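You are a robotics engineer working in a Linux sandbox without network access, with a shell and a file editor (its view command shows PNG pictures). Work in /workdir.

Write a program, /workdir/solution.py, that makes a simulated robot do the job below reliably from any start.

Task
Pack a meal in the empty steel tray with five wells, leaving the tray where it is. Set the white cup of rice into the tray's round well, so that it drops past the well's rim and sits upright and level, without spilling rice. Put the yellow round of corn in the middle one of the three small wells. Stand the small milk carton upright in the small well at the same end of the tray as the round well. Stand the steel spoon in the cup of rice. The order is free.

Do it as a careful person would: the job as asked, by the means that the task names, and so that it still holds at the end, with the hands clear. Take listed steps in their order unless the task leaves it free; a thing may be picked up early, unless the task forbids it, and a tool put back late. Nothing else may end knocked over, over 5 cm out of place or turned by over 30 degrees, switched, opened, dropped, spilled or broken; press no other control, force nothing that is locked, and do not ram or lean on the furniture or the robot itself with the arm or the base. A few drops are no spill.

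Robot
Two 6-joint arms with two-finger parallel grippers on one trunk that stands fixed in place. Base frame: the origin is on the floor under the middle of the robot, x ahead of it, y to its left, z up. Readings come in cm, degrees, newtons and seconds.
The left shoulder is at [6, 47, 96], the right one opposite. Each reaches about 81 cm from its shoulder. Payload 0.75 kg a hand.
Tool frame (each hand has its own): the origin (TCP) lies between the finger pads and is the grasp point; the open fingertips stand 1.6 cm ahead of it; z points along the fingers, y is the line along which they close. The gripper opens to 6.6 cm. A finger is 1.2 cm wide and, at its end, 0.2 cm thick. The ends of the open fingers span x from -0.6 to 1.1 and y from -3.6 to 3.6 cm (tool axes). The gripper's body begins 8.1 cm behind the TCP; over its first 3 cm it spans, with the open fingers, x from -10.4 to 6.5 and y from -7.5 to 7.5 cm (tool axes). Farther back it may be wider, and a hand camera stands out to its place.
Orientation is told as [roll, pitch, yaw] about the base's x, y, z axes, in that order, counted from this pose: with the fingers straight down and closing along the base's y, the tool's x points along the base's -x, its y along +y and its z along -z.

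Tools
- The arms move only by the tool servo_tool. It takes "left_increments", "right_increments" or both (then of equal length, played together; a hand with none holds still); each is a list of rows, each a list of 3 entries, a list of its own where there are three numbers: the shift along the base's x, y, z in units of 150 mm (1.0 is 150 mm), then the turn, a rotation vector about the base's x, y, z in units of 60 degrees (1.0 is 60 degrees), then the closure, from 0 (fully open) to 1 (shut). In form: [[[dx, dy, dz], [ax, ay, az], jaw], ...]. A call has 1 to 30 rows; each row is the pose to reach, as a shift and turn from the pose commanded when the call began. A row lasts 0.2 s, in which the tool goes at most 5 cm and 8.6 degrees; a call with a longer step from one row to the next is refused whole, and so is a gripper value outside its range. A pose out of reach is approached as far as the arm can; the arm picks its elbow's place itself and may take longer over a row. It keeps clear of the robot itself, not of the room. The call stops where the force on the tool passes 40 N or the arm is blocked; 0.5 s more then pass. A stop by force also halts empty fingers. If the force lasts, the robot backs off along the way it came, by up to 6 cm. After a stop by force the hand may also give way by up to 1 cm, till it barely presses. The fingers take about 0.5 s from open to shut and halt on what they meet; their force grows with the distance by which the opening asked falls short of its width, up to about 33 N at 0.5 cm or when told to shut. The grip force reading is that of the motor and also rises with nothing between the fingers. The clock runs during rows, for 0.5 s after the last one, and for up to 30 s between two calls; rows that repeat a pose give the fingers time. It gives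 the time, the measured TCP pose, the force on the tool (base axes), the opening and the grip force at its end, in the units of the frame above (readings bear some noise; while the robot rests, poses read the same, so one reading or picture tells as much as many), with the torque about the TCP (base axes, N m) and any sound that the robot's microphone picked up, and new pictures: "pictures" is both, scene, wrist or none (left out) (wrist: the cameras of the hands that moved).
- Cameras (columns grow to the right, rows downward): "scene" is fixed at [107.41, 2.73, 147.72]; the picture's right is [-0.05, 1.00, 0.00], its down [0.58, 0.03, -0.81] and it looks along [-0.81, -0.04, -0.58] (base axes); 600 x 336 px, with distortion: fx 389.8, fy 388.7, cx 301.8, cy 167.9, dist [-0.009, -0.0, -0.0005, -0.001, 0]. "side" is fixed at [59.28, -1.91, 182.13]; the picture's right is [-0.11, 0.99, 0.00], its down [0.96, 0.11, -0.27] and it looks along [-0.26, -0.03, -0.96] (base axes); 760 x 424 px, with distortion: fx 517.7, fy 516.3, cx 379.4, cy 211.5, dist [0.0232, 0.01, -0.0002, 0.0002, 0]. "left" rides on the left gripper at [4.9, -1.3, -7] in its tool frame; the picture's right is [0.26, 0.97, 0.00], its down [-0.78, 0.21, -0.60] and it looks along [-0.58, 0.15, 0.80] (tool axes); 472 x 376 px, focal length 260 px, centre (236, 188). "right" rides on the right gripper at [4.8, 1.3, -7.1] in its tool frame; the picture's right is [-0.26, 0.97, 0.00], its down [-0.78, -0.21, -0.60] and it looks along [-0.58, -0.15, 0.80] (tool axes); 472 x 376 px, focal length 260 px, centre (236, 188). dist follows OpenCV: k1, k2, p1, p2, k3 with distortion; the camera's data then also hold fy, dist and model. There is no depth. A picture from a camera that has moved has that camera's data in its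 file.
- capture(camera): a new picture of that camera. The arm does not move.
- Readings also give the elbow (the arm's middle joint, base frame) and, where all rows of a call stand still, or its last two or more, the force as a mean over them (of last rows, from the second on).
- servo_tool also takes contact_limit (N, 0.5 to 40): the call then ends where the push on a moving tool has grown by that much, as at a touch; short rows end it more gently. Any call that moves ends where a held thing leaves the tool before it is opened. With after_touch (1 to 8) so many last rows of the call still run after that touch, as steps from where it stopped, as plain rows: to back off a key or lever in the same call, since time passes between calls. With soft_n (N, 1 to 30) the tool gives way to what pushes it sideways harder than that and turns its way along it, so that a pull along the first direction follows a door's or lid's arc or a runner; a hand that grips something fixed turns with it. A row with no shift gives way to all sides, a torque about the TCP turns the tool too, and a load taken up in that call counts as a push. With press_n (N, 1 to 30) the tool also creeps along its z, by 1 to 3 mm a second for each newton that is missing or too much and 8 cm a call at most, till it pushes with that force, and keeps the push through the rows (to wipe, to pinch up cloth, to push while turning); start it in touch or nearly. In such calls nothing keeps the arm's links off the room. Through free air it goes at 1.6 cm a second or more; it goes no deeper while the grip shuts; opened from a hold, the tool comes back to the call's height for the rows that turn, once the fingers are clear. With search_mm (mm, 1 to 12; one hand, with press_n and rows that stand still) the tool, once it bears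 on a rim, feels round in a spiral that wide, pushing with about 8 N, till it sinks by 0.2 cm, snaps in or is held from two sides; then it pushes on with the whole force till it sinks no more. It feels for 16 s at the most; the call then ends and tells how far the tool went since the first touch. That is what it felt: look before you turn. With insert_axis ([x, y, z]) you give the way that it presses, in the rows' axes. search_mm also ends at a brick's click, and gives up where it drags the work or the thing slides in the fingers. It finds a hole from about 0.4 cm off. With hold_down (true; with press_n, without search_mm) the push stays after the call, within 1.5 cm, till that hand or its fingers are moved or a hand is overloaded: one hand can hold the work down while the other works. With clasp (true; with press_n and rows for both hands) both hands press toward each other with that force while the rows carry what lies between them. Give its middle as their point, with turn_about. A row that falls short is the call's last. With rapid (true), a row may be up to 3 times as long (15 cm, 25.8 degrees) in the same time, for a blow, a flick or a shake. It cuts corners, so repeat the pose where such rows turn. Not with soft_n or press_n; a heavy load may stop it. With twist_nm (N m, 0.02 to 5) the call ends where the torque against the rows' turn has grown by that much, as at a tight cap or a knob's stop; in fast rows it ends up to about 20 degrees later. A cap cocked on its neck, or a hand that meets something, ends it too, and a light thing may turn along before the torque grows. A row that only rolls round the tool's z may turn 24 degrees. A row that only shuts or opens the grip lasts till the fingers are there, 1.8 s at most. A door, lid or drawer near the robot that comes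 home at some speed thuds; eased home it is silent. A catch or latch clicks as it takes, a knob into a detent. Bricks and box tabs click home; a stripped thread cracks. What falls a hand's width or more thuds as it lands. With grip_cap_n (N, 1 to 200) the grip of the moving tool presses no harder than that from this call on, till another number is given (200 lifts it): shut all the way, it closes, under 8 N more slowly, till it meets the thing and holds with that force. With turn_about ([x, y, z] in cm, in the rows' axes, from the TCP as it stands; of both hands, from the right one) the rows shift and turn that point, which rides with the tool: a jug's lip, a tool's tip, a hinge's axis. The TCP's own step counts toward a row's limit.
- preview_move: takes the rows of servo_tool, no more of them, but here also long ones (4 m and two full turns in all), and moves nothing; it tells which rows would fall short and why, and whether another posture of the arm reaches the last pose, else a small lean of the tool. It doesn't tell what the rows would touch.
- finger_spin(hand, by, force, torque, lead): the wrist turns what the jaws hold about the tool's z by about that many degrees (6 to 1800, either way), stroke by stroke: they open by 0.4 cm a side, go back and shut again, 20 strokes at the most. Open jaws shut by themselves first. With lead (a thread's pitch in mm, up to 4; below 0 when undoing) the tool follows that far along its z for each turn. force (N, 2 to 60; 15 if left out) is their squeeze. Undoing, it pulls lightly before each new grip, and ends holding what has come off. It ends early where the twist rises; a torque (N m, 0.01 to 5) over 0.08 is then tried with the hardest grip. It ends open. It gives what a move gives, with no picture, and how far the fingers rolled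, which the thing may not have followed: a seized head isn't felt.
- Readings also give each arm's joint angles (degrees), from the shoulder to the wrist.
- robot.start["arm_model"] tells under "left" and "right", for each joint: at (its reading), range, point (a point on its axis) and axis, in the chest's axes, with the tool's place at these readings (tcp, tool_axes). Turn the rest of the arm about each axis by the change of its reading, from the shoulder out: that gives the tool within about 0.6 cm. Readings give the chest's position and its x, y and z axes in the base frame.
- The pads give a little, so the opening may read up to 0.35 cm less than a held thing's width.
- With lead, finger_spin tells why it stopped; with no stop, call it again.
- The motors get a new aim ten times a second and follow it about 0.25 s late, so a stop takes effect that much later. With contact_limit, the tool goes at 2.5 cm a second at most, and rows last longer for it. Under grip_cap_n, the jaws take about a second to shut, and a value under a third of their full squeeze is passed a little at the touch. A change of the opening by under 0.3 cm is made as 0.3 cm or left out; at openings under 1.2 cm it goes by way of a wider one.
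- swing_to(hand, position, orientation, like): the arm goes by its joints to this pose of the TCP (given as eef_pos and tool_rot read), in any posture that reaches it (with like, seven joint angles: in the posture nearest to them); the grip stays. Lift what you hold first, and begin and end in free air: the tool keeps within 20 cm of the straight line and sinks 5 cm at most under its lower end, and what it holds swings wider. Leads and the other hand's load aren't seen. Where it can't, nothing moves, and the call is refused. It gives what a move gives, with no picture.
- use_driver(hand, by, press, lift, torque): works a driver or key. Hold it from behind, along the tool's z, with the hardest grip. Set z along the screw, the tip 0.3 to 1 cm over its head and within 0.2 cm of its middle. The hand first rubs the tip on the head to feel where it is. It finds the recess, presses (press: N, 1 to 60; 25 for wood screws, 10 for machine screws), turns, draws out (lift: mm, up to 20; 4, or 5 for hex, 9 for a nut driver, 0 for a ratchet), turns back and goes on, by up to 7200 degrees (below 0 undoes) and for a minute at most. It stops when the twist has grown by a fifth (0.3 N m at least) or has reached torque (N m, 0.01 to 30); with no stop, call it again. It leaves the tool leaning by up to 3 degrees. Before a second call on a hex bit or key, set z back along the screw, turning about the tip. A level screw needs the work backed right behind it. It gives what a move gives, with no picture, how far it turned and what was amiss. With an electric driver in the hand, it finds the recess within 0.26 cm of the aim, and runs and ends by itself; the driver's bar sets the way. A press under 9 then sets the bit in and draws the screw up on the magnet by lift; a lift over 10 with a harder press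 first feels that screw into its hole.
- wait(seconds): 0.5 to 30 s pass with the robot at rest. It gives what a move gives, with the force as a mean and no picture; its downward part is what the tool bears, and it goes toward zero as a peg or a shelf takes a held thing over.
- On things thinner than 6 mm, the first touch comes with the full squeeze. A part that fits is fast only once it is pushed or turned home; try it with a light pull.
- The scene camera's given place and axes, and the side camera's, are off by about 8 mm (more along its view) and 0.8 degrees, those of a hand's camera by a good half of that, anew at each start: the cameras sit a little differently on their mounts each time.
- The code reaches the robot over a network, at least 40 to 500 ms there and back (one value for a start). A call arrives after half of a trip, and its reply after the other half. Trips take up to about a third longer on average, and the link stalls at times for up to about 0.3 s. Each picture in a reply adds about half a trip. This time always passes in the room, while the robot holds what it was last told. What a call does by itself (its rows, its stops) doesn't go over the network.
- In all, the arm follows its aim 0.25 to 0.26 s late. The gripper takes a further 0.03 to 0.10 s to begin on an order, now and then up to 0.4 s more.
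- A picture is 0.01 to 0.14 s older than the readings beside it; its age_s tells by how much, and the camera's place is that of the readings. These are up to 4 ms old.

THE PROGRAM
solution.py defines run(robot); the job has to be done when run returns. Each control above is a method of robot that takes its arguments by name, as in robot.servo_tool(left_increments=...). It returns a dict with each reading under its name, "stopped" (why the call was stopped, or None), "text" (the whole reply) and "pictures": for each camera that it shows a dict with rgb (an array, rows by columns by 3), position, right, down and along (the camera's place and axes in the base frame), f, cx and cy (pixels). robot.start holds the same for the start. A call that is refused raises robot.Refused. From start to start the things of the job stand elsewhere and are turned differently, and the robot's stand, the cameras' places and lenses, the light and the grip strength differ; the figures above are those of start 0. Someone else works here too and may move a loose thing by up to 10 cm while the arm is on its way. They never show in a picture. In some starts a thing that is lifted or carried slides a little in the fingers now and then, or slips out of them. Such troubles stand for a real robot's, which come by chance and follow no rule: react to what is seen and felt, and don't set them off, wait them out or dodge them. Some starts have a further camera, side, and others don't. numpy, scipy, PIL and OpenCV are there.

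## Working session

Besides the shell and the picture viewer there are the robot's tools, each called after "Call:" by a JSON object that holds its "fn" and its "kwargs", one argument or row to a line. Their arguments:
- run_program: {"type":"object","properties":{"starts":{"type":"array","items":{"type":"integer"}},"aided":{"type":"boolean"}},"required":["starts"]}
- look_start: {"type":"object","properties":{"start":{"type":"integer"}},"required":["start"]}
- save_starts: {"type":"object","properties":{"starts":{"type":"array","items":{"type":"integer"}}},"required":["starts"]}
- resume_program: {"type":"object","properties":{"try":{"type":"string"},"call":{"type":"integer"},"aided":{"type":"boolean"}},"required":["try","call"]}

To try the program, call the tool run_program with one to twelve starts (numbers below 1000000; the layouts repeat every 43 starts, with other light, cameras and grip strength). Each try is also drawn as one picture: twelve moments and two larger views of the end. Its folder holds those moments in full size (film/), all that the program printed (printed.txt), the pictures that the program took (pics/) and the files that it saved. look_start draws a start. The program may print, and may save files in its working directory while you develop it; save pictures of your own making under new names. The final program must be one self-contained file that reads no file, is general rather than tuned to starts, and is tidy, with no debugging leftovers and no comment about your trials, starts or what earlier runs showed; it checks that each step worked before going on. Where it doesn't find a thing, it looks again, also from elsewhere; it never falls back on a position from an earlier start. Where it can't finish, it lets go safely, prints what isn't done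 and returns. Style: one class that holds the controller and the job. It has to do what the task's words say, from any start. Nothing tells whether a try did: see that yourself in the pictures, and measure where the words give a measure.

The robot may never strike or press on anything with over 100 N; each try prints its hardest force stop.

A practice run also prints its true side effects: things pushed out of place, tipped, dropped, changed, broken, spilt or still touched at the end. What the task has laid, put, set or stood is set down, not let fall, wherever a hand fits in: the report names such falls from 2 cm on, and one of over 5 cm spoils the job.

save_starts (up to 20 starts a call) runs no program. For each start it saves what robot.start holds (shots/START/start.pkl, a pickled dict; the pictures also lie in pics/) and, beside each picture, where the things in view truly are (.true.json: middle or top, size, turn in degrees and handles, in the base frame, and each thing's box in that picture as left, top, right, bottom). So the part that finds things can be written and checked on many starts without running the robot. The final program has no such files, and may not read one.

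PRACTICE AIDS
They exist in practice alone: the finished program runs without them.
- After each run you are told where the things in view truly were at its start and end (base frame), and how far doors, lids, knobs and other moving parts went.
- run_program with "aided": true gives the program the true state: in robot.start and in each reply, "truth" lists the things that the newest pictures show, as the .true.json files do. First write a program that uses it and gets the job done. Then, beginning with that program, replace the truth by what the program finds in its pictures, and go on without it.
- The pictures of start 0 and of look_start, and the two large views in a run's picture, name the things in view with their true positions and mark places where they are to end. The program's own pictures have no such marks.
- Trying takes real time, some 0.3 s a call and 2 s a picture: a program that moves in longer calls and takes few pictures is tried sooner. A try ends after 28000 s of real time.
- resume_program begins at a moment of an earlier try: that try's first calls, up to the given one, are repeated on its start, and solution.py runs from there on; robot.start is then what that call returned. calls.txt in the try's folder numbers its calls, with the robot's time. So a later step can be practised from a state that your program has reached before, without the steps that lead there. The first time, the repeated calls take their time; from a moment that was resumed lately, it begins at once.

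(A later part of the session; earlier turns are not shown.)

```bash
cd /workdir; sed -n 280,322p src/4_control.py; cat src/6_plan.py
```

```text
                qa, qb = joints_for(hand, a)[0], joints_for(hand, b)[0]
                tools = forward(hand, qa + share * (qb - qa))[2]
            tools[:, :3, 3] = wrist_point(a) + share * (wrist_point(b) - wrist_point(a)) + HAND * tools[:, :3, 2]
            return tools

        best, best_score = None, -np.inf
        for k, height in enumerate([0] + list(max(start[2, 3], goal[2, 3]) + np.array([0, 2, 4, 7, 10, 15, 21]))):
            a, b = (self.above(hand, end, height - end[2, 3]) if height > end[2, 3] else end for end in (start, goal))
            path = np.concatenate([leg(start, a, 8), leg(a, b, 50), leg(b, goal, 8)])
            room = self.room(hand, path)
            ends = min(room[0], room[-1], 1.0)
            score = min(room[8:-8].min(), 3.0) + 2 * min(room.min() - ends, 0) - 0.05 * k
            score += min(joints_for(hand, path)[1].min() + 1, 0)
            if score > best_score:
                best, best_score = path, score
        return best, best_score

    def travel(self, hand, goal, pace=3.5):
        """A long move through free air; it ends within a centimetre or two of the goal."""
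        self.forget((hand, "play"))
        self.parked.discard(hand)
        level = hand in self.held and self.held[hand][0] != "spoon"
        path, score = self.route(hand, self.tool(hand), goal, level)
        if score < 0.3:
            raise Setback(f"no free way for the {hand} arm")
        path = forward(hand, joints_for(hand, path)[0] - self.state[BLOCK[hand, "joints"]])[2]
        # The soft joints leave the tool low after a rise and high after a descent.
        share = np.linspace(0, 1, len(path))[:, None]
        lead = np.maximum(1 - 6 * share, 0) * step_between(path[0], self.aim[hand])
        lead[:, 2] += np.interp(share[:, 0], (0, 0.1, 0.85, 1), (0, 1.2, 1.2, 0))
        self.play(hand, self.within_reach(hand, stepped(path, lead)), pace)
        lead = step_between(self.read_pose(hand), self.aim[hand])
        self.aim[hand] = stepped(self.read_pose(hand), np.clip(lead, (-1, -1, -2.5, -4, -4, -4), (1, 1, 3, 4, 4, 4)))

    def within_reach(self, hand, tools, spare=0.3):
        """Draws tool poses in, at their own height, till the arm has this much reach to spare."""
        x, y, z = np.moveaxis(wrist_point(tools) - SHOULDER[hand], -1, 0)
        excess = np.maximum(1 - np.sqrt(np.maximum((REACH - spare) ** 2 - z * z, 1)) / np.hypot(x, y), 0)
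        return shift(-x * excess, -y * excess) @ tools

    def creep(self, hand, goal, tries=1, within=0.15):
        """A short straight move by what is missing to the goal, made again while it falls short.


    # ------------------------------------------------------------ planning

    def well(self, name):
        """The pose of a thing that stands in the middle of its well."""
        return self.poses["tray"] @ shift(*WELLS[WELL_OF[name]][:2], TRAY_FLOOR)

    def margin(self, hand, ways, width, slack=0.0):
        """How safe the ways (arrays of tool poses) are: 1 with ample room and reach, 0 or less with none."""
        shape = ways[0].shape[:-2]
        ways = [tools.reshape(-1, 4, 4) for tools in ways]
        margin = np.minimum(np.min([joints_for(hand, tools)[1] for tools in ways], 0) / 1.5, 1)
        for tools in ways:
            ok = margin > 0
            if ok.any():
                fingers = self.finger_room(lifted(tools[ok], slack), width)
                room = np.minimum((fingers + 0.1) / 0.7, self.body_room(hand, tools[ok]) / 1.6)
                margin[ok] = np.minimum(margin[ok], room)
        return np.where(margin > 0, margin, -1).reshape(shape)

    def pick_margin(self, hand, name, tools):
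        """The margin for coming down the fingers' line to a grip, and for lifting from it."""
        ways = [backed(tools, d) for d in (0, 2, 5, LOOK_DISTANCE)] + [lifted(tools, 3), self.above(hand, tools)]
        return self.margin(hand, ways, GRIP[name].approach, 0.8 * (name == "spoon"))

    def put_margin(self, hand, name, tools):
        ways = [lifted(tools, h) for h in (0, 2, 4)] + [self.above(hand, tools)]
        if name == "spoon":
            ways += [lifted(tools, -1), backed(tools, 3), withdrawn(tools)]
        with self.supposing(name, None):
            return self.margin(hand, ways, GRIP[name].width + GRIP[name].release)

    def grips(self, name):
        """Tool poses in the thing's frame by (azimuth about its axis, kind of grip), and each kind's cost.

        With a roll of 0 the camera is on the hand's lower side, from where it sees less.
        """
        if name == "spoon":
            along, tilt, roll = grid((-3.0, -4.5, -6.0), (-15, 0, 15, 30, 45), (0, 180))
            grips = shift(along, 0, 0.3 * abs(np.sin(np.radians(tilt)))) @ pointing(0, tilt, roll) @ shift(*-FINGERTIP)
            return grips[None], 0.002 * abs(tilt - 20) - 0.03 * along + 0.1 * (roll == 0)
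        height, tilt, roll, side = grid({"corn": (2.7, 3.1), "cup": (6.1,), "carton": (8.0,)}[name],
                                        (0, 15, 25, 35, 40, 45, 50, 55), (0, 180),
                                        (-1, 1) if name == "cup" else (0,))
        azimuths = np.arange(0, 360, 90 if name == "carton" else 15)
        grips = (spin("z", azimuths)[:, None] @ shift(0, side * CUP_PINCH, height)
                 @ pointing(0, tilt, roll) @ shift(*-PINCH))
        return grips, 0.003 * tilt * (1 + (roll == 0)) + 0.25 * (height - height.min())

    def goals(self, hand, name, spot):
        """Poses in which a thing may be let go, how far above its rest each is, and each one's cost.

        spot is a place on the counter, or None for the place that the job gives it.
        """
        if name == "spoon" and spot is None:
            azimuth, face = grid(np.arange(0, 360, 10), (0, 180))
            foot = CUP_INSIDE - 0.35 - (CUP_HEIGHT - SPOON_FOOT) * np.tan(np.radians(SPOON_LEAN))
            goals = (shift(*self.poses["cup"][:2, 3], COUNTER + TRAY_FLOOR) @ spin("z", azimuth)
                     @ shift(foot, 0, SPOON_FOOT) @ spin("y", 90 + SPOON_LEAN) @ spin("x", face)
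                     @ shift(-SPOON_END, 0, -0.6))
            return goals, 0.0 * azimuth, 0.0 * azimuth
        # The corn lies deep in its well: where the hand doesn't fit, it is let go a little early.
        early = (0.8, 1.4) if name == "spoon" else (0, 0.6, 1.2) if name == "corn" and spot is None else (0,)
        nearer = (0,) if spot is not None else (0, 0.4) if name == "cup" else (0, 0.8)
        azimuth, early, nearer = grid(np.arange(0, 360, 15), early, nearer)
        rest = self.well(name) if spot is None else spot
        toward = (SHOULDER[hand] - rest[:3, 3])[:2]
        goals = shift(*(nearer * toward[:, None] / norm(toward)), early) @ rest @ spin("z", azimuth)
        return goals, early, 0.3 * early + 0.4 * nearer + 0.08 * (azimuth % 90 > 0)

    def best_move(self, hand, name, picks, taking, grips, cost, spot, turn_cost):
        """Pairs the picks, by (azimuth, kind of grip), with the goals that the same kind of grip reaches."""
        goals, early, goal_cost = self.goals(hand, name, spot)
        puts = goals[:, None] @ grips
        putting = self.put_margin(hand, name, puts)
        taking, before, after = taking[:, None], joints_for(hand, picks)[0][:, None], joints_for(hand, puts)[0]
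        margin = np.minimum(taking, putting)
        turn = turn_between(picks[:, None], puts)
        if name != "spoon":
            margin = np.where((turn < 140) & (abs(before - after)[..., 5] < 170), margin, -1)
        # A stretched elbow and a straight wrist make the arm less exact.
        strain = sum(0.004 * np.maximum(62 - joints[..., 2], 0) + 0.002 * np.maximum(45 - joints[..., 4], 0)
                     for joints in (before, after))
        repeated = sum(0.15 * (turn_between(picks[:, None], pick) < 20) for pick in self.failed_picks[name])
        score = margin + 0.1 * (taking + putting) - cost - goal_cost[:, None] - turn_cost * turn - strain - repeated
        i, j, k = np.unravel_index(score.argmax(), score.shape)
        return Record(hand=hand, name=name, spot=spot, pick=picks[i, k], put=puts[j, k], early=early[j],
                      margin=margin[i, j, k], score=score[i, j, k])

    def plan_move(self, name, spot=None):
        """The best way for either hand to take a thing to its place, or to a spot on the counter."""
        grips, cost = self.grips(name)
        picks = self.poses[name] @ grips
        plans = []
        for hand in HANDS:
            taking = self.pick_margin(hand, name, picks)
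            kinds = taking.max(0) >= min(taking.max(), 0)
            plans.append(self.best_move(hand, name, picks[:, kinds], taking[:, kinds],
                                        grips[0, kinds], cost[kinds], spot, TURN_COST))
        return max(plans, key=lambda plan: plan.score)

    def plan_put(self, hand, spot, turn_cost=TURN_COST):
        """The best way to set down what the hand holds, as it lies in the fingers now.

        It may come down a little tilted: it rights itself when let go.
        """
        name, in_hand = self.held[hand]
        grip = inverse(in_hand)
        tilt, twist = grid((0, -2, 2, -5, 5, -8, 8), (0, -5, 5))
        twists = spin("x", 4 * twist) if name == "spoon" else spin("z", twist)
        grips = twists @ pose_of(np.outer(tilt, (0, 0, 0, *grip[:3, 1]))) @ grip
        picks = np.broadcast_to(self.tool(hand), (1, *grips.shape))
        return self.best_move(hand, name, picks, np.ones((1, len(grips))), grips,
                              0.012 * tilt ** 2 + (0.04 if name == "spoon" else 0.002) * abs(twist), spot, turn_cost)

    def free_spots(self, name, count):
        """Places on the counter with room for a thing, the best for both arms first."""
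        spots = self.station + block(COUNTER_FRONT + np.arange(7, 34, 2), np.arange(6, 53, 2), [0])
        free = self.distance(spots + (0, 0, 1), ("counter", name)) - norm(hull_points(name)[:, :2]).max()
        far = np.max([norm(spots - SHOULDER[hand]) for hand in HANDS], 0)
        merit = np.where(free > 1.5, np.minimum(free, 7) - 0.4 * np.maximum(far - 64, 0), -np.inf)
        for _ in range(count):
            k = merit.argmax()
            if np.isfinite(merit[k]):
                merit[norm(spots - spots[k]) < 5] = -np.inf
                yield standing(*spots[k, :2])

    def plan_relay(self, name):
        """Plans to a free spot of the counter, from which the thing goes to its place more safely."""
        plans = []
        for spot in self.free_spots(name, 6):
            first = self.plan_move(name, spot)
            with self.supposing(name, lifted(first.put @ inverse(first.pick) @ self.poses[name], -first.early)):
                second = self.plan_move(name)
            first.margin, first.score = min(first.margin, second.margin), min(first.score, second.score) - 0.3
            plans.append(first)
            if first.margin > 0.9:
                break
        return plans

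    def choose_plan(self, names):
        """The plan for the first of these things that can be moved safely."""
        for name in names:
            plans = [self.plan_move(name)]
            if plans[0].score < 0.45:
                plans += self.plan_relay(name)
            plan = max(plans, key=lambda plan: plan.score)
            if plan.margin > 0:
                return plan
            self.tries[name] += 2
        raise Setback(f"there is no safe way to move the {' or the '.join(names)}")
```

```bash
cd /workdir; cat src/7_act.py; cat src/2_shapes.py
```

```text
    # ------------------------------------------------------------ picking

    def adjust(self, plan):
        """Looks at the thing that is to be picked, and moves the planned grip along with it."""
        name, before = plan.name, self.poses[plan.name]
        views = [self.take_view(plan.hand)]
        pose, likeness = self.fit_thing(name, before, views, CLOSE_UP)
        rival, rival_likeness = self.search(name, views, np.hypot(MAP_X - before[0, 3], MAP_Y - before[1, 3]) < 11)
        self.log("rival", name, rival, rival_likeness)
        # A thing that is found at its place again and again is given the benefit of the doubt.
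        benefit = 0.03 * self.tries[name]
        if rival_likeness > likeness + benefit and norm(rival[:3, 3] - pose[:3, 3]) > 0.8:
            likeness = 0.0
        if not self.believe(name, (pose, likeness), max(CONFIRMED + 0.03 - benefit, 0.15)):
            raise Setback(f"the {name} is no longer where it was")
        plan.pick = pose @ inverse(before) @ plan.pick

    def sink(self, hand, goal, tries, within):
        if not self.creep(hand, goal, tries, within):
            raise Setback(f"the {hand} hand came down on something")

    def pick(self, plan):
        hand, name, grip = plan.hand, plan.name, GRIP[plan.name]
        self.park(other_hand(hand))
        self.failed_picks[name].append(plan.pick)
        self.travel(hand, backed(plan.pick, LOOK_DISTANCE))
        self.adjust(plan)
        self.grip(hand, min(grip.approach + 1.5, OPENING))
        self.sink(hand, backed(plan.pick, 4), 2, 0.4)
        self.adjust(plan)
        self.grip(hand, grip.approach)
        self.sink(hand, backed(plan.pick, 2), 2, 0.25)
        if name == "spoon":
            self.creep(hand, lifted(plan.pick, 0.7), 3, 0.2)
            self.touch_down(hand, DOWN, 4.5)
        else:
            self.sink(hand, plan.pick, 3, 0.15)
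        self.log("at grip", name, step_between(plan.pick, self.tool(hand)))
        self.grip(hand, 0, grip.force)
        self.log("shut", name, self.width(hand), self.readings[f"{hand}_grasp_force"])
        self.held[hand] = name, inverse(self.tool(hand)) @ self.poses.pop(name)
        self.check_grip(hand)
        self.rise(hand)
        self.look_at_load(hand)
        self.failed_picks[name].pop()

    def holds(self, hand):
        return hand in self.held and GRIP[self.held[hand][0]].least < self.width(hand) < GRIP[self.held[hand][0]].most

    def check_grip(self, hand):
        if not self.holds(hand):
            raise Setback(f"the {self.held[hand][0]} is not in the {hand} hand")

    def fit_load(self, name, tool, pose, views):
        """The pose of a held thing that may have slid or swung in the fingers, and its likeness."""
        pinch = tool @ shift(*PINCH)
        # The cup swings down about its rolled lip, the other things about the line of the grip.
        axis = np.cross(pose[:3, 2], pose[:3, 3] - pinch[:3, 3]) if name == "cup" else pinch[:3, 1]
        grip = GRIP[name]
        changes = [np.zeros(6), *((*sink * DOWN, 0, 0, 0) for sink in grip.sinks),
                   *((0, 0, 0, *swing * axis / norm(axis)) for swing in grip.swings)]
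        best = pose, 0.0
        for change in changes:
            rest = inverse(pinch) @ stepped(pinch, change) @ inverse(pinch) @ pose
            spread = 100 * step_between(pinch @ rest, pinch @ pose_of(np.diag(grip.slide) / 100) @ rest)
            fitted, likeness = self.fit_thing(name, pinch @ rest, views, spread)
            best = likeliest([best, (fitted, likeness - any(change) * (0.15 if name == "spoon" else 0.08))])
            if best[1] > 0.5:
                break
        return best

    def look_at_load(self, hand):
        """Sees how the held thing lies in the fingers now."""
        self.check_grip(hand)
        views = self.fixed_views() + [self.take_view(hand)]
        name, in_hand = self.held[hand]
        tool = self.tool(hand)
        pose, likeness = self.fit_load(name, tool, tool @ in_hand, views)
        if likeness > CONFIRMED:
            self.held[hand] = name, inverse(tool) @ pose
        self.log("load", name, tool @ self.held[hand][1], likeness, step_between(in_hand, self.held[hand][1]), self.width(hand))

    # ------------------------------------------------------------ putting

    def hover(self, hand, spot):
        """Brings the load over its goal, and returns the plan that fits what is seen from there."""
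        plan = self.plan_put(hand, spot)
        for _ in range(3):
            if plan.margin <= 0:
                break
            self.travel(hand, self.above(hand, plan.put, LIFT + 2 * (plan.name == "spoon")), 2.0)
            self.look_at_load(hand)
            earlier, plan = plan, self.plan_put(hand, spot, 12 * TURN_COST)
            self.log("put plan", plan.name, plan)
            if plan.margin > 0 and norm(plan.put[:3, 3] - earlier.put[:3, 3]) < 3 and turn_between(plan.put, earlier.put) < 25:
                return plan
        raise Setback(f"the {plan.name} can't be set down as it is held")

    def put(self, hand, spot):
        plan = self.hover(hand, spot)
        name, in_hand = self.held[hand]
        lowest = 0.5 * (plan.early == 0)
        for height, tries in ((5, 3), (2.5, 2), (lowest, 5 if plan.early else 3)):
            if not self.creep(hand, lifted(plan.put, height), tries, 0.25):
                break
        self.check_grip(hand)
        if plan.early == 0 and name == "spoon":
            self.touch_down(hand, (plan.put @ in_hand)[:3, 0], 2)
        elif plan.early == 0:
            self.touch_down(hand, DOWN, 3)
        self.log("at put", name, step_between(plan.put, self.tool(hand)), self.readings[f"{hand}_force"][2])
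        if self.tool(hand)[2, 3] - plan.put[2, 3] + plan.early > 2.2:
            raise Setback(f"the {name} doesn't go down into its place")
        self.let_go(hand, spot)

    def let_go(self, hand, spot):
        """Opens the fingers, no wider than need be till they are clear, and takes the hand away."""
        name, in_hand = self.held.pop(hand)
        pose = self.tool(hand) @ in_hand
        in_cup = name == "spoon" and spot is None
        self.poses[name] = pose if in_cup else standing(*pose[:2, 3], yaw_of(pose), COUNTER + TRAY_FLOOR * (spot is None))
        self.unchecked = hand, name
        self.grip(hand, self.width(hand) + GRIP[name].release)
        self.loosen_tray()
        if in_cup:
            self.creep(hand, withdrawn(self.tool(hand)))
        else:
            self.rise(hand)
        self.grip(hand, OPENING)

    # ------------------------------------------------------------ checking

    def in_place(self, name):
        """Whether the thing was last seen as the job wants it."""
        if name not in self.poses:
            return False
        pose = self.poses[name]
        if name == "spoon":
            if not self.in_place("cup"):
                return False
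            tip = carry(pose, np.array([(SPOON_END, 0, 0.6)]))[0] - self.poses["cup"][:3, 3]
            return norm(tip[:2]) < CUP_INSIDE and tip[2] < 3.5 and angle_from_up(-pose[:3, 0]) < 55
        if name == "corn":
            middle = carry(inverse(self.well(name)) @ pose, np.array([(0, 0, CORN_HEIGHT / 2)]))[0]
            return abs(middle[:2]).max() < 2.5 and middle[2] < 3.6
        foot = (inverse(self.well(name)) @ pose)[:3, 3]
        return abs(foot[:2]).max() < 2.8 and foot[2] < 1.2 and angle_from_up(pose[:3, 2]) < 9

    def fit_standing_spoon(self, views):
        """Finds where the spoon's handle crosses the cup's plain white rim, and fits the spoon there."""
        cup = self.poses["cup"]
        azimuth, lean, roll, depth = grid(np.arange(0, 360, 3), np.arange(12, 52, 4), (0, 180), (0.5, 1.3))
        foot = CUP_INSIDE - (CUP_HEIGHT - depth) * np.tan(np.radians(lean))
        poses = (shift(*cup[:3, 3]) @ spin("z", azimuth) @ shift(foot, 0, depth)
                 @ spin("y", 90 + lean) @ spin("x", roll) @ shift(-SPOON_END, 0, -0.5))
        handle = SPOON_EDGES[~first_part("spoon", SPOON_EDGES)]
        mouth = carry(cup, oval_edge(0, 0, CUP_HEIGHT, CUP_FLANGE - 0.3, CUP_FLANGE - 0.3)[:, :3])
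        support = sum(edge_support(cropped(view, mouth), poses, handle, 0.2)[0].sum(1) for view in views)
        return likeliest(self.fit_thing("spoon", poses[k], views, (0.3, 0.3, 0.4, 3, 3, 8))
                         for k in np.argsort(-support)[:6])

    def fit_settled(self, name, views):
        """Fits a thing as it should have come to rest, or tilted if that is much likelier."""
        if name == "spoon" and self.in_place(name):
            return self.fit_standing_spoon(views)
        level, tilted = (self.fit_thing(name, self.poses[name], views, spread) for spread in (CLOSE_UP, LOOSE))
        return tilted if tilted[1] > level[1] + 0.08 else level

    def inspect(self, hand, name):
        """Looks at what was just set down, and at whatever else should be in its place by now."""
        names = [each for each in THINGS if each == name or self.in_place(each)]
        points = np.vstack([carry(self.poses[each], hull_points(each)) for each in names])
        views = self.look_from(hand, points, 29, DOWN) + self.fixed_views()
        for each in names:
            self.believe(each, self.fit_settled(each, views), CONFIRMED)
        self.unchecked = None

    # ------------------------------------------------------------ the job

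    def log(self, *what):
        pass

    def recover(self):
        """After a setback: clears the hands of what is around them, and notes what may have moved."""
        for hand in HANDS:
            if hand in self.held and not self.holds(hand):
                name, in_hand = self.held.pop(hand)
                pose = self.tool(hand) @ in_hand
                self.last_seen[name] = standing(*pose[:2, 3], yaw_of(pose))
                self.grip(hand, min(self.width(hand) + 1.6, GRIP[name].approach))
            if hand not in self.parked:
                self.rise(hand, float(np.clip(COUNTER + 18 - self.tool(hand)[2, 3], 1, LIFT + 2)))
                if hand not in self.held:
                    self.grip(hand, OPENING)
        self.loosen_tray()

    def unload(self, hand):
        """Sets down what a setback left in the hand: by turns in its place and on the counter."""
        name = self.held[hand][0]
        self.tries[name] += 1
        spots = [None] if self.tries[name] % 2 == 0 and self.tries[name] < MOST_TRIES else []
        spots += self.free_spots(name, 8)
        self.put(hand, next((spot for spot in spots if self.plan_put(hand, spot).margin > 0), spots[-1]))

    def step(self):
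        """Takes the job one move further. Tells whether there was anything left to do."""
        todo = [name for name in THINGS if not self.in_place(name) and self.tries[name] < MOST_TRIES]
        lost = [name for name in todo if name not in self.poses]
        if todo == ["spoon"] and not self.in_place("cup"):
            todo = []
        if self.held:
            self.unload(*self.held)
        elif self.unchecked:
            self.inspect(*self.unchecked)
        elif lost:
            self.locate(lost[0])
        elif todo:
            plan = self.choose_plan([name for name in todo if name != "spoon"] or todo)
            self.log("plan", plan.name, plan)
            self.tries[plan.name] += 1
            self.pick(plan)
            self.put(plan.hand, plan.spot)
        else:
            return False
        return True

    def leave(self, hand):
        """Parks the hand. What it may still hold is first lowered till it bears on something."""
        if hand in self.held:
            for _ in range(4):
                self.touch_down(hand, DOWN, 5)
            self.let_go(hand, self.tool(hand))
        self.park(hand)

    def pack(self):
        troubles = (Setback, self.robot.Refused)
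        for _ in range(MOST_STEPS):
            try:
                if not self.step():
                    break
            except troubles as trouble:
                print(f"Setback: {trouble}.")
                with suppress(*troubles):
                    self.recover()
        for hand in HANDS:
            with suppress(*troubles):
                self.leave(hand)
        missing = [name for name in THINGS if not self.in_place(name)]
        print(f"Not done: the {', the '.join(missing)}." if missing else "The meal is packed.")


def run(robot):
    MealPacker(robot).pack()
# ---------------------------------------------------------------- shapes
# An edge is an array of rows (point, direction) in the thing's own frame, whose origin is
# the middle of its base.

def line_edge(a, b, step=0.4):
    a, b = np.asarray(a, float), np.asarray(b, float)
    count = max(1, round(norm(b - a) / step))
    points = a + (np.arange(count)[:, None] + 0.5) / count * (b - a)
    return np.hstack([points, np.tile((b - a) / norm(b - a), (count, 1))])


def oval_edge(x, y, z, a, b, step=0.4, start=0.0, end=360.0):
    count = max(1, round(np.radians(end - start) * (a + b) / 2 / step))
    t = np.radians(start + (np.arange(count) + 0.5) / count * (end - start))
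    along = np.stack([-a * np.sin(t), b * np.cos(t), 0 * t], -1)
    points = np.stack([x + a * np.cos(t), y + b * np.sin(t), z + 0 * t], -1)
    return np.hstack([points, along / norm(along)[:, None]])


def rounded_edge(x, y, half_x, half_y, radius, z, step=0.6):
    parts = []
    corners = np.array([(1, 1), (-1, 1), (-1, -1), (1, -1)]) * (half_x - radius, half_y - radius)
    for k, out in enumerate(np.array([(0, 1), (-1, 0), (0, -1), (1, 0)]) * radius):
        a, b = corners[k] + (x, y), corners[(k + 1) % 4] + (x, y)
        parts.append(oval_edge(*a, z, radius, radius, step, 90 * k, 90 * k + 90))
        if norm(b - a) > step:
            parts.append(line_edge((*(a + out), z), (*(b + out), z), step))
    return np.vstack(parts)


TRAY_HALF = (10.8, 14.8)
TRAY_LIP, TRAY_DECK, TRAY_FLOOR = 4.6, 4.3, 0.3
WELLS = {"round": (4.6, -8.6, 5.05, 5.05, 5.05),        # x, y, half sizes and corner radius
         "middle": (-5.4, 0.0, 4.3, 4.3, 1.9),          # of each well's mouth
         "corner": (-5.4, -9.3, 4.3, 4.4, 1.9),
         "spare": (-5.4, 9.3, 4.3, 4.4, 1.9),
         "large": (4.6, 5.4, 5.1, 8.3, 1.9)}
WELL_TAPER = 0.25
TRAY_EDGES = np.vstack([rounded_edge(*well, TRAY_DECK) for well in WELLS.values()]
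                       + [rounded_edge(0, 0, *TRAY_HALF, 1.8, 4.5)])

CUP_HEIGHT, CUP_INSIDE, CUP_FLANGE, CUP_BASE = 7.0, 4.05, 5.4, 3.4
CORN_HEIGHT, CORN_RADIUS = 3.6, 2.4
CARTON = np.array([4.0, 3.2, 9.5])
SPOON_END = 7.6                 # the bowl's tip lies at +x, the handle's end at -x
THINGS = ("corn", "cup", "carton", "spoon")

CUP_EDGES = np.vstack([oval_edge(0, 0, CUP_HEIGHT, CUP_INSIDE, CUP_INSIDE),
                       oval_edge(0, 0, CUP_HEIGHT - 0.2, CUP_FLANGE, CUP_FLANGE)])
CORN_EDGES = np.vstack([oval_edge(0, 0, z, r, r, 0.3) for z in (0, CORN_HEIGHT) for r in (1.07, 2.33)])
CARTON_CORNERS = block((-0.5, 0.5), (-0.5, 0.5), (0, 1)) * CARTON
CARTON_EDGES = np.vstack([line_edge(a, b, 0.25 if a[2] == b[2] > 0 else 0.5)
                          for k, a in enumerate(CARTON_CORNERS) for b in CARTON_CORNERS[:k] if (a != b).sum() == 1])
SPOON_EDGES = np.vstack([oval_edge(5.0, 0, 0.75, 2.62, 1.78, 0.25, -165, 165),
                         line_edge((-7.5, -0.6, 0.2), (-7.5, 0.6, 0.2), 0.25),
                         *(line_edge((-7.3, side * 0.7, 0.2), (2.2, side * 0.3, 0.65)) for side in (-1, 1))])

# What is bolted to the counter, as boxes from the near corner of the cup sealer's foot.
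SEALER = np.array([((0, -22, 0), (33, 0, 2.8)), ((0, -37.5, 0), (20.5, -20, 13.5)),
                   ((23.5, -20.5, 0), (33, -1.5, 22))])
FIXTURES = np.vstack([SEALER, [((-3, -28, 2), (0, -23, 6)), ((24.5, -19, 21), (33.5, -3, 31)),
                               ((7.5, -16, 12), (24.5, -6, 27)), ((9.5, -13, 27), (17.5, -9, 37)),
                               ((9.5, -17, 36.5), (13.5, -5, 40.5)),
                               ((0, 63, 0), (8.5, 75, 2.5)), ((7.5, 60.5, 0), (30.5, 77.5, 15.5))]])
COUNTER_FRONT = -21.5


def slab_distance(across, along):
    return np.hypot(np.maximum(across, 0), np.maximum(along, 0)) + np.minimum(np.maximum(across, along), 0)


def rounded_distance(p, x, y, half_x, half_y, radius):
    return slab_distance(abs(p[..., 0] - x) - half_x + radius, abs(p[..., 1] - y) - half_y + radius) - radius


def box_distance(p, low, high):
    out = np.maximum(low - p, p - high)
    return slab_distance(slab_distance(out[..., 0], out[..., 1]), out[..., 2])


def tray_distance(p):
    z = p[..., 2]
    mouth = np.min([rounded_distance(p, *well) for well in WELLS.values()], 0)
    to_wall = -mouth - WELL_TAPER * np.clip(TRAY_DECK - z, 0, None)
    inside = np.minimum(slab_distance(to_wall, z - TRAY_DECK), z - TRAY_FLOOR)
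    outline = rounded_distance(p, 0, 0, *TRAY_HALF, 1.8)
    return np.where(mouth < 0, inside, slab_distance(outline, z - np.where(outline > -0.8, TRAY_LIP, TRAY_DECK)))


def distance_to(name, p):
    """Signed distance from points, given in a thing's own frame, to that thing."""
    if name == "tray":
        return tray_distance(p)
    if name == "carton":
        return box_distance(p, CARTON * (-0.5, -0.5, 0), CARTON * (0.5, 0.5, 1))
    if name == "spoon":
        return np.minimum(box_distance(p, (-SPOON_END, -0.6, 0), (2.4, 0.6, 0.7)),
                          box_distance(p, (2.4, -1.8, 0), (SPOON_END, 1.8, 0.8)))
    r, z = norm(p[..., :2]), p[..., 2]
    if name == "corn":
        return slab_distance(r - CORN_RADIUS, abs(z - CORN_HEIGHT / 2) - CORN_HEIGHT / 2)
    wall = slab_distance(abs(r - CUP_BASE + 0.1 - 0.125 * z) - 0.12, abs(z - 3.5) - 3.5)
    flange = slab_distance(np.maximum(CUP_INSIDE - r, r - CUP_FLANGE), abs(z - 6.4) - 0.6)
    return np.minimum(np.minimum(wall, flange), slab_distance(r - CUP_BASE, abs(z - 1.5) - 1.5))


def hull_points(name):
    """Points on a thing's surface, in its own frame."""
    if name == "carton":
        return block((-2, 2), (-1.6, 1.6), np.linspace(0, CARTON[2], 5))
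    if name == "spoon":
        return np.vstack([block(np.linspace(-SPOON_END, SPOON_END, 9), [0], [0.3]), block([5], (-1.8, 1.8), [0.3])])
    rings = ((CUP_BASE, 0), (3.8, 3), (CUP_FLANGE, 6.5)) if name == "cup" else ((CORN_RADIUS, 0), (CORN_RADIUS, CORN_HEIGHT))
    return np.vstack([oval_edge(0, 0, z, r, r, 1.5)[:, :3] for r, z in rings])


def own_edges(name, eye):
    """A thing's edges that it doesn't hide itself from an eye in its own frame."""
    if name in ("cup", "spoon"):
        return CUP_EDGES if name == "cup" else SPOON_EDGES
    edge = CARTON_EDGES
    if name == "corn":
        spread = np.arccos(CORN_RADIUS / max(norm(eye[:2]), CORN_RADIUS))
        sides = [CORN_RADIUS * np.array([np.cos(a), np.sin(a)])
                 for a in np.arctan2(eye[1], eye[0]) + np.array([-spread, spread])]
        edge = np.vstack([CORN_EDGES, *(line_edge((*p, 0), (*p, CORN_HEIGHT), 0.3) for p in sides)])
    toward = eye - edge[:, :3]
    return edge[distance_to(name, edge[:, :3] + 0.7 * toward / norm(toward)[:, None]) > -0.03]


def coloured_points(name, eye):
    """Points that are yellow on the corn or blue on the carton, and face an eye in its own frame."""
    if name == "corn":
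        points = np.vstack([oval_edge(0, 0, z, r, r, 0.8)[:, :3]
                            for z, r in ((0, 1.7), (1.2, CORN_RADIUS), (2.4, CORN_RADIUS), (CORN_HEIGHT, 1.7))])
    else:
        points = block(np.linspace(-1.4, 1.4, 5), (-1.6, 1.6), (0.5, 1.5, 2.5))
    toward = eye - points
    return points[distance_to(name, points + toward / norm(toward)[:, None]) > 0.25]


def first_part(name, edge):
    """Splits a thing's edges in two parts, both of which must show for it to be believed."""
    if name == "spoon":
        return edge[:, 0] > 2.3
    if name == "cup":
        return norm(edge[:, :2]) < 4.7
    return abs(edge[:, 3]) > 0.7
```

```bash
cd /workdir; cat src/1_geometry.py src/3_pictures.py
```

```text
"""Packs a meal: cup of rice, corn and milk carton into their wells, the spoon into the cup.

Lengths are in cm, angles in degrees, poses are 4x4 matrices in the base frame.
Things are found by fitting their known shapes to the edges and colours of the pictures.
Every picture of the tray also calibrates the cameras and the arms' joint readings.
"""
from contextlib import contextmanager, suppress
from types import SimpleNamespace as Record

import cv2
import numpy as np
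from scipy.spatial.transform import Rotation

HANDS = ("left", "right")
COUNTER = 85.0


# ---------------------------------------------------------------- poses

def shift(x=0.0, y=0.0, z=0.0):
    xyz = np.stack(np.broadcast_arrays(x, y, z), -1)
    pose = np.tile(np.eye(4), xyz.shape[:-1] + (1, 1))
    pose[..., :3, 3] = xyz
    return pose


def spin(axis, angle):
    angle = np.radians(angle)
    i, j = {"x": (1, 2), "y": (2, 0), "z": (0, 1)}[axis]
    pose = np.tile(np.eye(4), np.shape(angle) + (1, 1))
    pose[..., i, i] = pose[..., j, j] = np.cos(angle)
    pose[..., j, i] = np.sin(angle)
    pose[..., i, j] = -np.sin(angle)
    return pose


def pose_of(six):
    """Pose from a shift and a rotation vector."""
    six = np.asarray(six, float)
    pose = shift(*np.moveaxis(six[..., :3], -1, 0))
    turns = Rotation.from_rotvec(np.radians(six[..., 3:]).reshape(-1, 3))
    pose[..., :3, :3] = turns.as_matrix().reshape(six.shape[:-1] + (3, 3))
    return pose


def step_between(a, b):
    """Shift and rotation vector, in base axes, that take pose a to pose b."""
    turn = b[..., :3, :3] @ np.swapaxes(a[..., :3, :3], -1, -2)
    vector = Rotation.from_matrix(turn.reshape(-1, 3, 3)).as_rotvec()
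    return np.concatenate([b[..., :3, 3] - a[..., :3, 3],
                           np.degrees(vector).reshape(turn.shape[:-1])], -1)


def stepped(pose, six):
    """The inverse of step_between: turn a pose about its own origin and shift it."""
    step = pose_of(six)
    moved = step @ pose
    moved[..., :3, 3] = pose[..., :3, 3] + step[..., :3, 3]
    return moved


def inverse(pose):
    return np.linalg.inv(pose)


def carry(pose, points):
    return points @ np.swapaxes(pose[..., :3, :3], -1, -2) + pose[..., None, :3, 3]


def standing(x, y, yaw=0.0, z=COUNTER):
    return shift(x, y, z) @ spin("z", yaw)


def yaw_of(pose):
    return np.degrees(np.arctan2(pose[..., 1, 0], pose[..., 0, 0]))


def angle_from_up(direction):
    return np.degrees(np.arccos(np.clip(direction[..., 2], -1, 1)))


def turn_between(a, b):
    """The angle between the orientations of two poses."""
    return np.degrees(np.arccos(np.clip(((a[..., :3, :3] * b[..., :3, :3]).sum((-1, -2)) - 1) / 2, -1, 1)))


def wrap(angle):
    return (angle + 180) % 360 - 180


def norm(vectors):
    return np.linalg.norm(vectors, axis=-1)


def grid(*axes):
    """All combinations of the values, as one flat array for each axis."""
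    return [a.ravel() for a in np.meshgrid(*axes, indexing="ij")]


# ---------------------------------------------------------------- the arms

SHOULDER = {"left": np.array([6.0, 47.0, 96.0]), "right": np.array([6.0, -47.0, 96.0])}
MIRROR = {"left": -1, "right": 1}
UPPER_ARM, FOREARM, HAND, ELBOW_CRANK = 30.59, 30.0, 20.0, 78.69
REACH = UPPER_ARM + FOREARM
JOINTS_LOW = np.array([-120, -100, 5, -115, 10, -168])
JOINTS_HIGH = np.array([120, 66, 175, 115, 121, 168])
POINTING_DOWN = spin("y", 180)
OPENING = 6.6
FINGERTIP = np.array([0.37, 0.0, 1.55])
PINCH = np.array([0.33, 0.0, 0.75])     # the middle of the fingers' hold
DOWN = np.array([0.0, 0.0, -1.0])


def other_hand(hand):
    return HANDS[hand == "left"]


def backed(tool, distance):
    return tool @ shift(z=-np.asarray(distance))


def lifted(pose, height):
    return shift(z=height) @ pose


def withdrawn(tool):
    return lifted(backed(tool, 6), 3)


def pointing(azimuth, tilt, roll=0.0):
    """Tool orientation whose fingers lean by tilt from straight down toward azimuth."""
    return spin("z", azimuth) @ spin("y", -np.asarray(tilt)) @ POINTING_DOWN @ spin("z", roll)


def forward(hand, joints):
    """Poses of the elbow, the wrist and the tool."""
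    q = np.moveaxis(joints, -1, 0)
    m = MIRROR[hand]
    elbow = (shift(*SHOULDER[hand]) @ spin("z", m * q[0]) @ spin("y", q[1] - ELBOW_CRANK)
             @ shift(UPPER_ARM))
    wrist = elbow @ spin("y", q[2] - 90 + ELBOW_CRANK) @ shift(FOREARM)
    tool = (wrist @ spin("x", m * q[3]) @ spin("y", q[4]) @ spin("x", m * q[5])
            @ shift(HAND) @ spin("y", 90))
    return elbow, wrist, tool


def wrist_point(tool):
    return tool[..., :3, 3] - HAND * tool[..., :3, 2]


def joints_for(hand, tool):
    """Joint angles for tool poses, and the reach that is to spare (below 0: not reachable)."""
    w = wrist_point(tool) - SHOULDER[hand]
    d = np.clip(norm(w), 1.0, REACH - 1e-3)
    azimuth = np.degrees(np.arctan2(w[..., 1], w[..., 0]))
    rise = np.arcsin(w[..., 2] / norm(w)) + np.arccos(
        (UPPER_ARM ** 2 + d ** 2 - FOREARM ** 2) / (2 * UPPER_ARM * d))
    bend = np.arccos((d ** 2 - UPPER_ARM ** 2 - FOREARM ** 2) / (2 * UPPER_ARM * FOREARM))
    r = spin("y", np.degrees(rise - bend)) @ spin("z", -azimuth) @ tool @ spin("y", -90)
    m = MIRROR[hand]
    joints = np.stack([m * azimuth, ELBOW_CRANK - np.degrees(rise),
                       np.degrees(bend) + 90 - ELBOW_CRANK,
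                       m * np.degrees(np.arctan2(r[..., 1, 0], -r[..., 2, 0])),
                       np.degrees(np.arccos(np.clip(r[..., 0, 0], -1, 1))),
                       m * np.degrees(np.arctan2(r[..., 0, 1], r[..., 0, 2]))], -1)
    inside = np.minimum(joints - JOINTS_LOW, JOINTS_HIGH - joints).min(-1)
    return joints, np.minimum(REACH - 0.4 - norm(w), inside / 4)


def paced(path, pace):
    """One pose for each row along a finely sampled path: up to pace cm a row, less at its ends."""
    steps = step_between(path[:-1], path[1:])
    effort = np.maximum(norm(steps[:, :3]) / pace, norm(steps[:, 3:]) / (2 * pace))
    effort = np.concatenate([[0], np.cumsum(effort)])
    count = int(effort[-1]) + (3 if effort[-1] > 1 else 1)
    speed = np.minimum(np.minimum(np.arange(1, count + 1), np.arange(count, 0, -1)), 3 if count > 4 else 1)
    marks = np.interp(np.cumsum(speed) / speed.sum() * effort[-1], effort, np.arange(len(path)))
    index = np.minimum(marks.astype(int), len(steps) - 1)
    return np.concatenate([stepped(path[index], steps[index] * (marks - index)[:, None]), path[-1:]])


def block(xs, ys, zs):
    return np.stack(grid(xs, ys, zs), -1)


def finger_points(width, side):
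    """Corners of one finger's sections, from its tip back to the gripper's body."""
    rows = []
    for back in (0, 0.7, 1.4, 2.2, 3, 4, 5, 6.5, 8):
        flare = min(back, 6.5)
        xs = np.linspace(-0.12 - 0.37 * flare, 0.85 + 0.2 * flare + 0.03 * flare ** 2, 2 + (back > 2))
        ys = side * (width / 2 + np.array([0.1 * back, 0.25 + 0.42 * flare]))
        rows.append(block(xs, ys, [FINGERTIP[2] - back]))
    return np.vstack(rows)


HAND_PARTS = [block([-2.5, 0, 2.5], np.linspace(-7.8, 7.8, 8), [-8.1, -10.5]),    # rail
              block([4, 6.6], [-2.8, 0, 2.8], [-7.2, -9.7]),                      # camera
              block([-10.6, -8, -5.5], [-2.7, 0, 2.7], [-10.5, -14.5]),           # motor
              block([-3.2, 3.2], [-3.2, 3.2], [-12.5, -15, -17.5, -20])]          # wrist


def finger_edges(width):
    """The edges of the fingers' ends that the hand's own camera sees."""
    lines = []
    for side in (-1, 1):
        y = width / 2
        for a, b in (((-0.11, y, 1.556), (0.84, y, 1.556)),
                     ((-0.11, y, 1.556), (-1.2, y + 0.28, -1.444)),
                     ((0.84, y + 0.24, 1.556), (1.445, y + 1.54, -1.444))):
            lines.append(line_edge(np.multiply(a, (1, side, 1)), np.multiply(b, (1, side, 1)), 0.2))
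    return np.vstack(lines)


# ---------------------------------------------------------------- pictures
# A view is a record of one picture: its lens, its camera's pose and the maps drawn from it.

def camera_pose(picture):
    u, _, v = np.linalg.svd(np.array([picture[k] for k in ("right", "down", "along")], float).T)
    pose = shift(*picture["position"])
    pose[:3, :3] = u @ v
    return pose


def make_view(name, picture):
    rgb = np.asarray(picture["rgb"])[..., :3].astype(np.float32) / 255
    smooth = cv2.GaussianBlur(np.sqrt(rgb + 0.02), (0, 0), 0.8)
    gx, gy = cv2.Sobel(smooth, -1, 1, 0) / 8, cv2.Sobel(smooth, -1, 0, 1) / 8
    # Edges are kept with their angle doubled, so that it doesn't matter which side is brighter.
    edges = np.dstack([(gx * gx - gy * gy).mean(2), (2 * gx * gy).mean(2)])
    strength = np.sqrt(norm(edges)) + 1e-6
    angle = np.arctan2(edges[..., 1], edges[..., 0]) / 2
    faint = 0.004 + 1.5 * np.percentile(strength[rgb.min(2) < 0.95], 40)
    crest = cv2.Canny(*((strength * f(angle) * 1e4).astype(np.int16) for f in (np.cos, np.sin)),
                      faint * 4e3, faint * 6e3, L2gradient=True) > 0
    lines = edges * (crest / (strength ** 2 + faint ** 2))[..., None]
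    return Record(name=name, rgb=rgb, edges=edges, lines=lines.astype(np.float32), faint=faint,
                  given=camera_pose(picture), pose=camera_pose(picture),
                  focal=np.array([picture["f"], picture.get("fy", picture["f"])], float),
                  centre=np.array([picture["cx"], picture["cy"]], float),
                  lens=picture.get("dist", (0,) * 5), free=np.ones(rgb.shape[:2], np.float32), tray_fit=0.0)


def ramp(value, width):
    """Goes from 0 to 1 as the value passes zero."""
    return np.clip(value / width + 0.5, 0, 1)


def colour_mask(view, colour):
    """How surely each pixel has this colour, from 0 to 1."""
    hue, saturation, value = cv2.split(cv2.cvtColor(view.rgb, cv2.COLOR_RGB2HSV))
    middle, spread, vivid, bright = {"orange": (10, 14, 0.45, 0.12), "yellow": (50, 14, 0.3, 0.12),
                                     "blue": (213, 18, 0.38, 0.12), "any": (0, 360, 0.27, 0.2)}[colour]
    return ramp(spread - abs(wrap(hue - middle)), 4) * ramp(saturation - vivid, 0.15) * ramp(value - bright, 0.05)


def project(view, points):
    """Pixels and depths of points in the base frame."""
    p = (points - view.pose[:3, 3]) @ view.pose[:3, :3]
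    depth = np.maximum(p[..., 2], 0.05)
    x, y = p[..., 0] / depth, p[..., 1] / depth
    if any(view.lens):
        k1, k2, p1, p2, k3 = view.lens
        r2 = np.minimum(x * x + y * y, 2.0)
        gain = 1 + r2 * (k1 + r2 * (k2 + r2 * k3))
        x, y = (x * gain + 2 * p1 * x * y + p2 * (r2 + 2 * x * x),
                y * gain + 2 * p2 * x * y + p1 * (r2 + 2 * y * y))
    return np.stack([x, y], -1) * view.focal + view.centre, depth


def sample(image, pixels):
    """The image's values at the pixels; zero outside it."""
    shape = pixels.shape[:-1]
    count = int(np.prod(shape))
    padded = np.zeros((count // 1024 + 1, 1024, 2), np.float32)
    padded.reshape(-1, 2)[:count] = np.clip(pixels.reshape(-1, 2), -9999, 9999)
    values = cv2.remap(image, padded, None, cv2.INTER_LINEAR)
    return values.reshape(-1, *image.shape[2:])[:count].reshape(shape + image.shape[2:])


def cover(view, points, margin=0):
    """Marks the outline of the points as hidden in the view."""
    pixels, depth = project(view, points)
    pixels = np.clip(pixels[depth > 1.5], -3000, 3000).astype(np.int32)
    if len(pixels) > 2:
        outline = cv2.convexHull(pixels)
        cv2.fillConvexPoly(view.free, outline, 0)
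        if margin:
            cv2.polylines(view.free, [outline], True, 0, 2 * margin)


def cropped(view, points):
    """A copy of the view with all but the outline of the points hidden."""
    outside = Record(**{**vars(view), "free": np.ones_like(view.free)})
    cover(outside, points)
    return Record(**{**vars(view), "free": view.free * (1 - outside.free)})


def project_edges(view, pose, edge):
    """A thing's edges in the picture: base points, pixels, depths, unit normals and foreshortening."""
    points = carry(pose, edge[:, :3])
    pixels, depth = project(view, points)
    along = project(view, carry(pose, edge[:, :3] + 0.02 * edge[:, 3:]))[0] - pixels
    length = norm(along) + 1e-9
    normal = np.stack([along[..., 1], -along[..., 0]], -1) / length[..., None]
    return points, pixels, depth, normal, np.minimum(length * depth / (0.016 * view.focal[0]), 1)


def doubled(normal):
    x, y = normal[..., 0], normal[..., 1]
    return np.stack([x * x - y * y, 2 * x * y], -1)


def pixels_per_cm(view, pose):
    return view.focal[0] / norm(pose[..., :3, 3].reshape(-1, 3).mean(0) - view.pose[:3, 3])


def edge_support(view, poses, edge, slack):
    """For each pose and edge point: its agreement with the picture, and how well it is in sight."""
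    blur = float(np.clip(slack * pixels_per_cm(view, poses), 1.0, 12.0))
    field = cv2.GaussianBlur(view.lines * view.free[..., None], (0, 0), blur) * 2.5 * blur
    field /= np.maximum(norm(field), 1)[..., None]
    _, pixels, _, normal, broadside = project_edges(view, poses, edge)
    values = sample(np.dstack([field, view.free]), pixels) * broadside[..., None]
    return (values[..., :2] * doubled(normal)).sum(-1), values[..., 2]


def fit_edges(sights, pose, covariance, slacks, start=None):
    """Moves a pose, within its covariance, till the edges of each (view, edge) lie on the picture's.

    Returns the step (as for stepped) and its covariance. slacks are the widths, in cm, within
    which edges are sought, round by round.
    """
    step = np.zeros(6) if start is None else np.array(start, float)
    prior = np.linalg.inv(covariance + 1e-8 * np.eye(6))
    offsets = np.linspace(-2.5, 2.5, 31)
    window = np.exp(-offsets ** 2 / 2)
    for slack in np.repeat(slacks, 3):
        now = stepped(pose, step)
        information, pull = prior.copy(), -prior @ step
        for view, edge in sights:
            points, pixels, depth, normal, broadside = project_edges(view, now, edge)
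            width = np.maximum(slack * view.focal[0] / depth, 1.0)
            probes = pixels[:, None] + (width[:, None] * offsets)[..., None] * normal[:, None]
            square = np.maximum((sample(view.edges, probes) * doubled(normal)[:, None]).sum(-1), 0)
            clear = 2 * view.faint
            response = square / (np.sqrt(square) + 2 * clear) / clear * window * sample(view.free, probes)
            miss = width * (response @ offsets) / (response.sum(1) + 1e-9)
            found = response.sum(1) / window.sum() * np.sqrt(width)
            weight = found / (found + 0.5) * sample(view.free, pixels) * broadside / (3 * width ** 2)
            ray = (points - view.pose[:3, 3]) @ view.pose[:3, :3] / depth[:, None]
            across = np.column_stack([normal, -(normal * ray[:, :2]).sum(1)]) @ view.pose[:3, :3].T
            across *= view.focal[0] / depth[:, None]
            slope = np.hstack([across, np.radians(np.cross(points - now[:3, 3], across))])
            information += slope.T @ (slope * weight[:, None])
            pull += slope.T @ (weight * miss)
        step = step + 1.3 * np.linalg.solve(information, pull)
    return step, np.linalg.inv(information)


def likeliest(fits):
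    """The best of some (pose, likeness) pairs."""
    return max(fits, key=lambda fit: fit[1])


def scatter(covariance, count):
    """Steps that fill a covariance, the first of them zero."""
    values, axes = np.linalg.eigh(covariance)
    draws = np.random.default_rng(0).standard_normal((count, 6))
    draws[0] = 0
    return draws * np.sqrt(np.maximum(values, 0)) @ axes.T


CELL = 0.25
MAP_X, MAP_Y = np.meshgrid(np.arange(22, 92, CELL), np.arange(-62, 54, CELL), indexing="ij")


def map_points(z):
    return np.dstack([MAP_X, MAP_Y, np.full_like(MAP_X, z)])


def edge_map(view, z):
    """The view's edges laid out on the level plane at height z, and what of it is in sight."""
    pixels, _ = project(view, map_points(z))
    free = sample(cv2.erode(view.free, np.ones((5, 5)), borderValue=0), pixels)
    source = cv2.GaussianBlur(np.sqrt(view.rgb + 0.02), (0, 0), 0.7)
    flat = sample(source, pixels)
    gx, gy = cv2.Sobel(flat, -1, 0, 1) / 8, cv2.Sobel(flat, -1, 1, 0) / 8
    edges = np.dstack([(gx * gx - gy * gy).mean(2), (2 * gx * gy).mean(2)])
    return edges * (free / (norm(edges) + (2 * view.faint) ** 2))[..., None], free


def match_map(field, edge, yaws, slack):
    """Agreement of a flat outline with an edge map, for each yaw and cell."""
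    field = cv2.GaussianBlur(field.astype(np.float32), (0, 0), slack / CELL)
    half = int(norm(edge[:, :2]).max() / CELL) + 2
    scores = []
    for yaw in yaws:
        turn = spin("z", yaw)[:2, :2]
        cells = np.round(edge[:, :2] @ turn.T / CELL).astype(int) + half
        pattern = np.zeros((2 * half + 1, 2 * half + 1, 2), np.float32)
        np.add.at(pattern, tuple(cells.T), -doubled(edge[:, 3:5] @ turn.T) / len(edge))
        scores.append(sum(cv2.filter2D(field[..., k], -1, pattern[..., k], borderType=cv2.BORDER_CONSTANT)
                          for k in (0, 1)))
    return np.array(scores)


def peaks(scores, yaws, count, apart):
    """The best cells of match_map that lie apart: (x, y, yaw, score) for each."""
    best, which = scores.max(0), scores.argmax(0)
    found = []
    for _ in range(count):
        cell = np.unravel_index(best.argmax(), best.shape)
        found.append((MAP_X[cell], MAP_Y[cell], yaws[which[cell]], best[cell]))
        best[np.hypot(MAP_X - MAP_X[cell], MAP_Y - MAP_Y[cell]) < apart] = -np.inf
    return found
```

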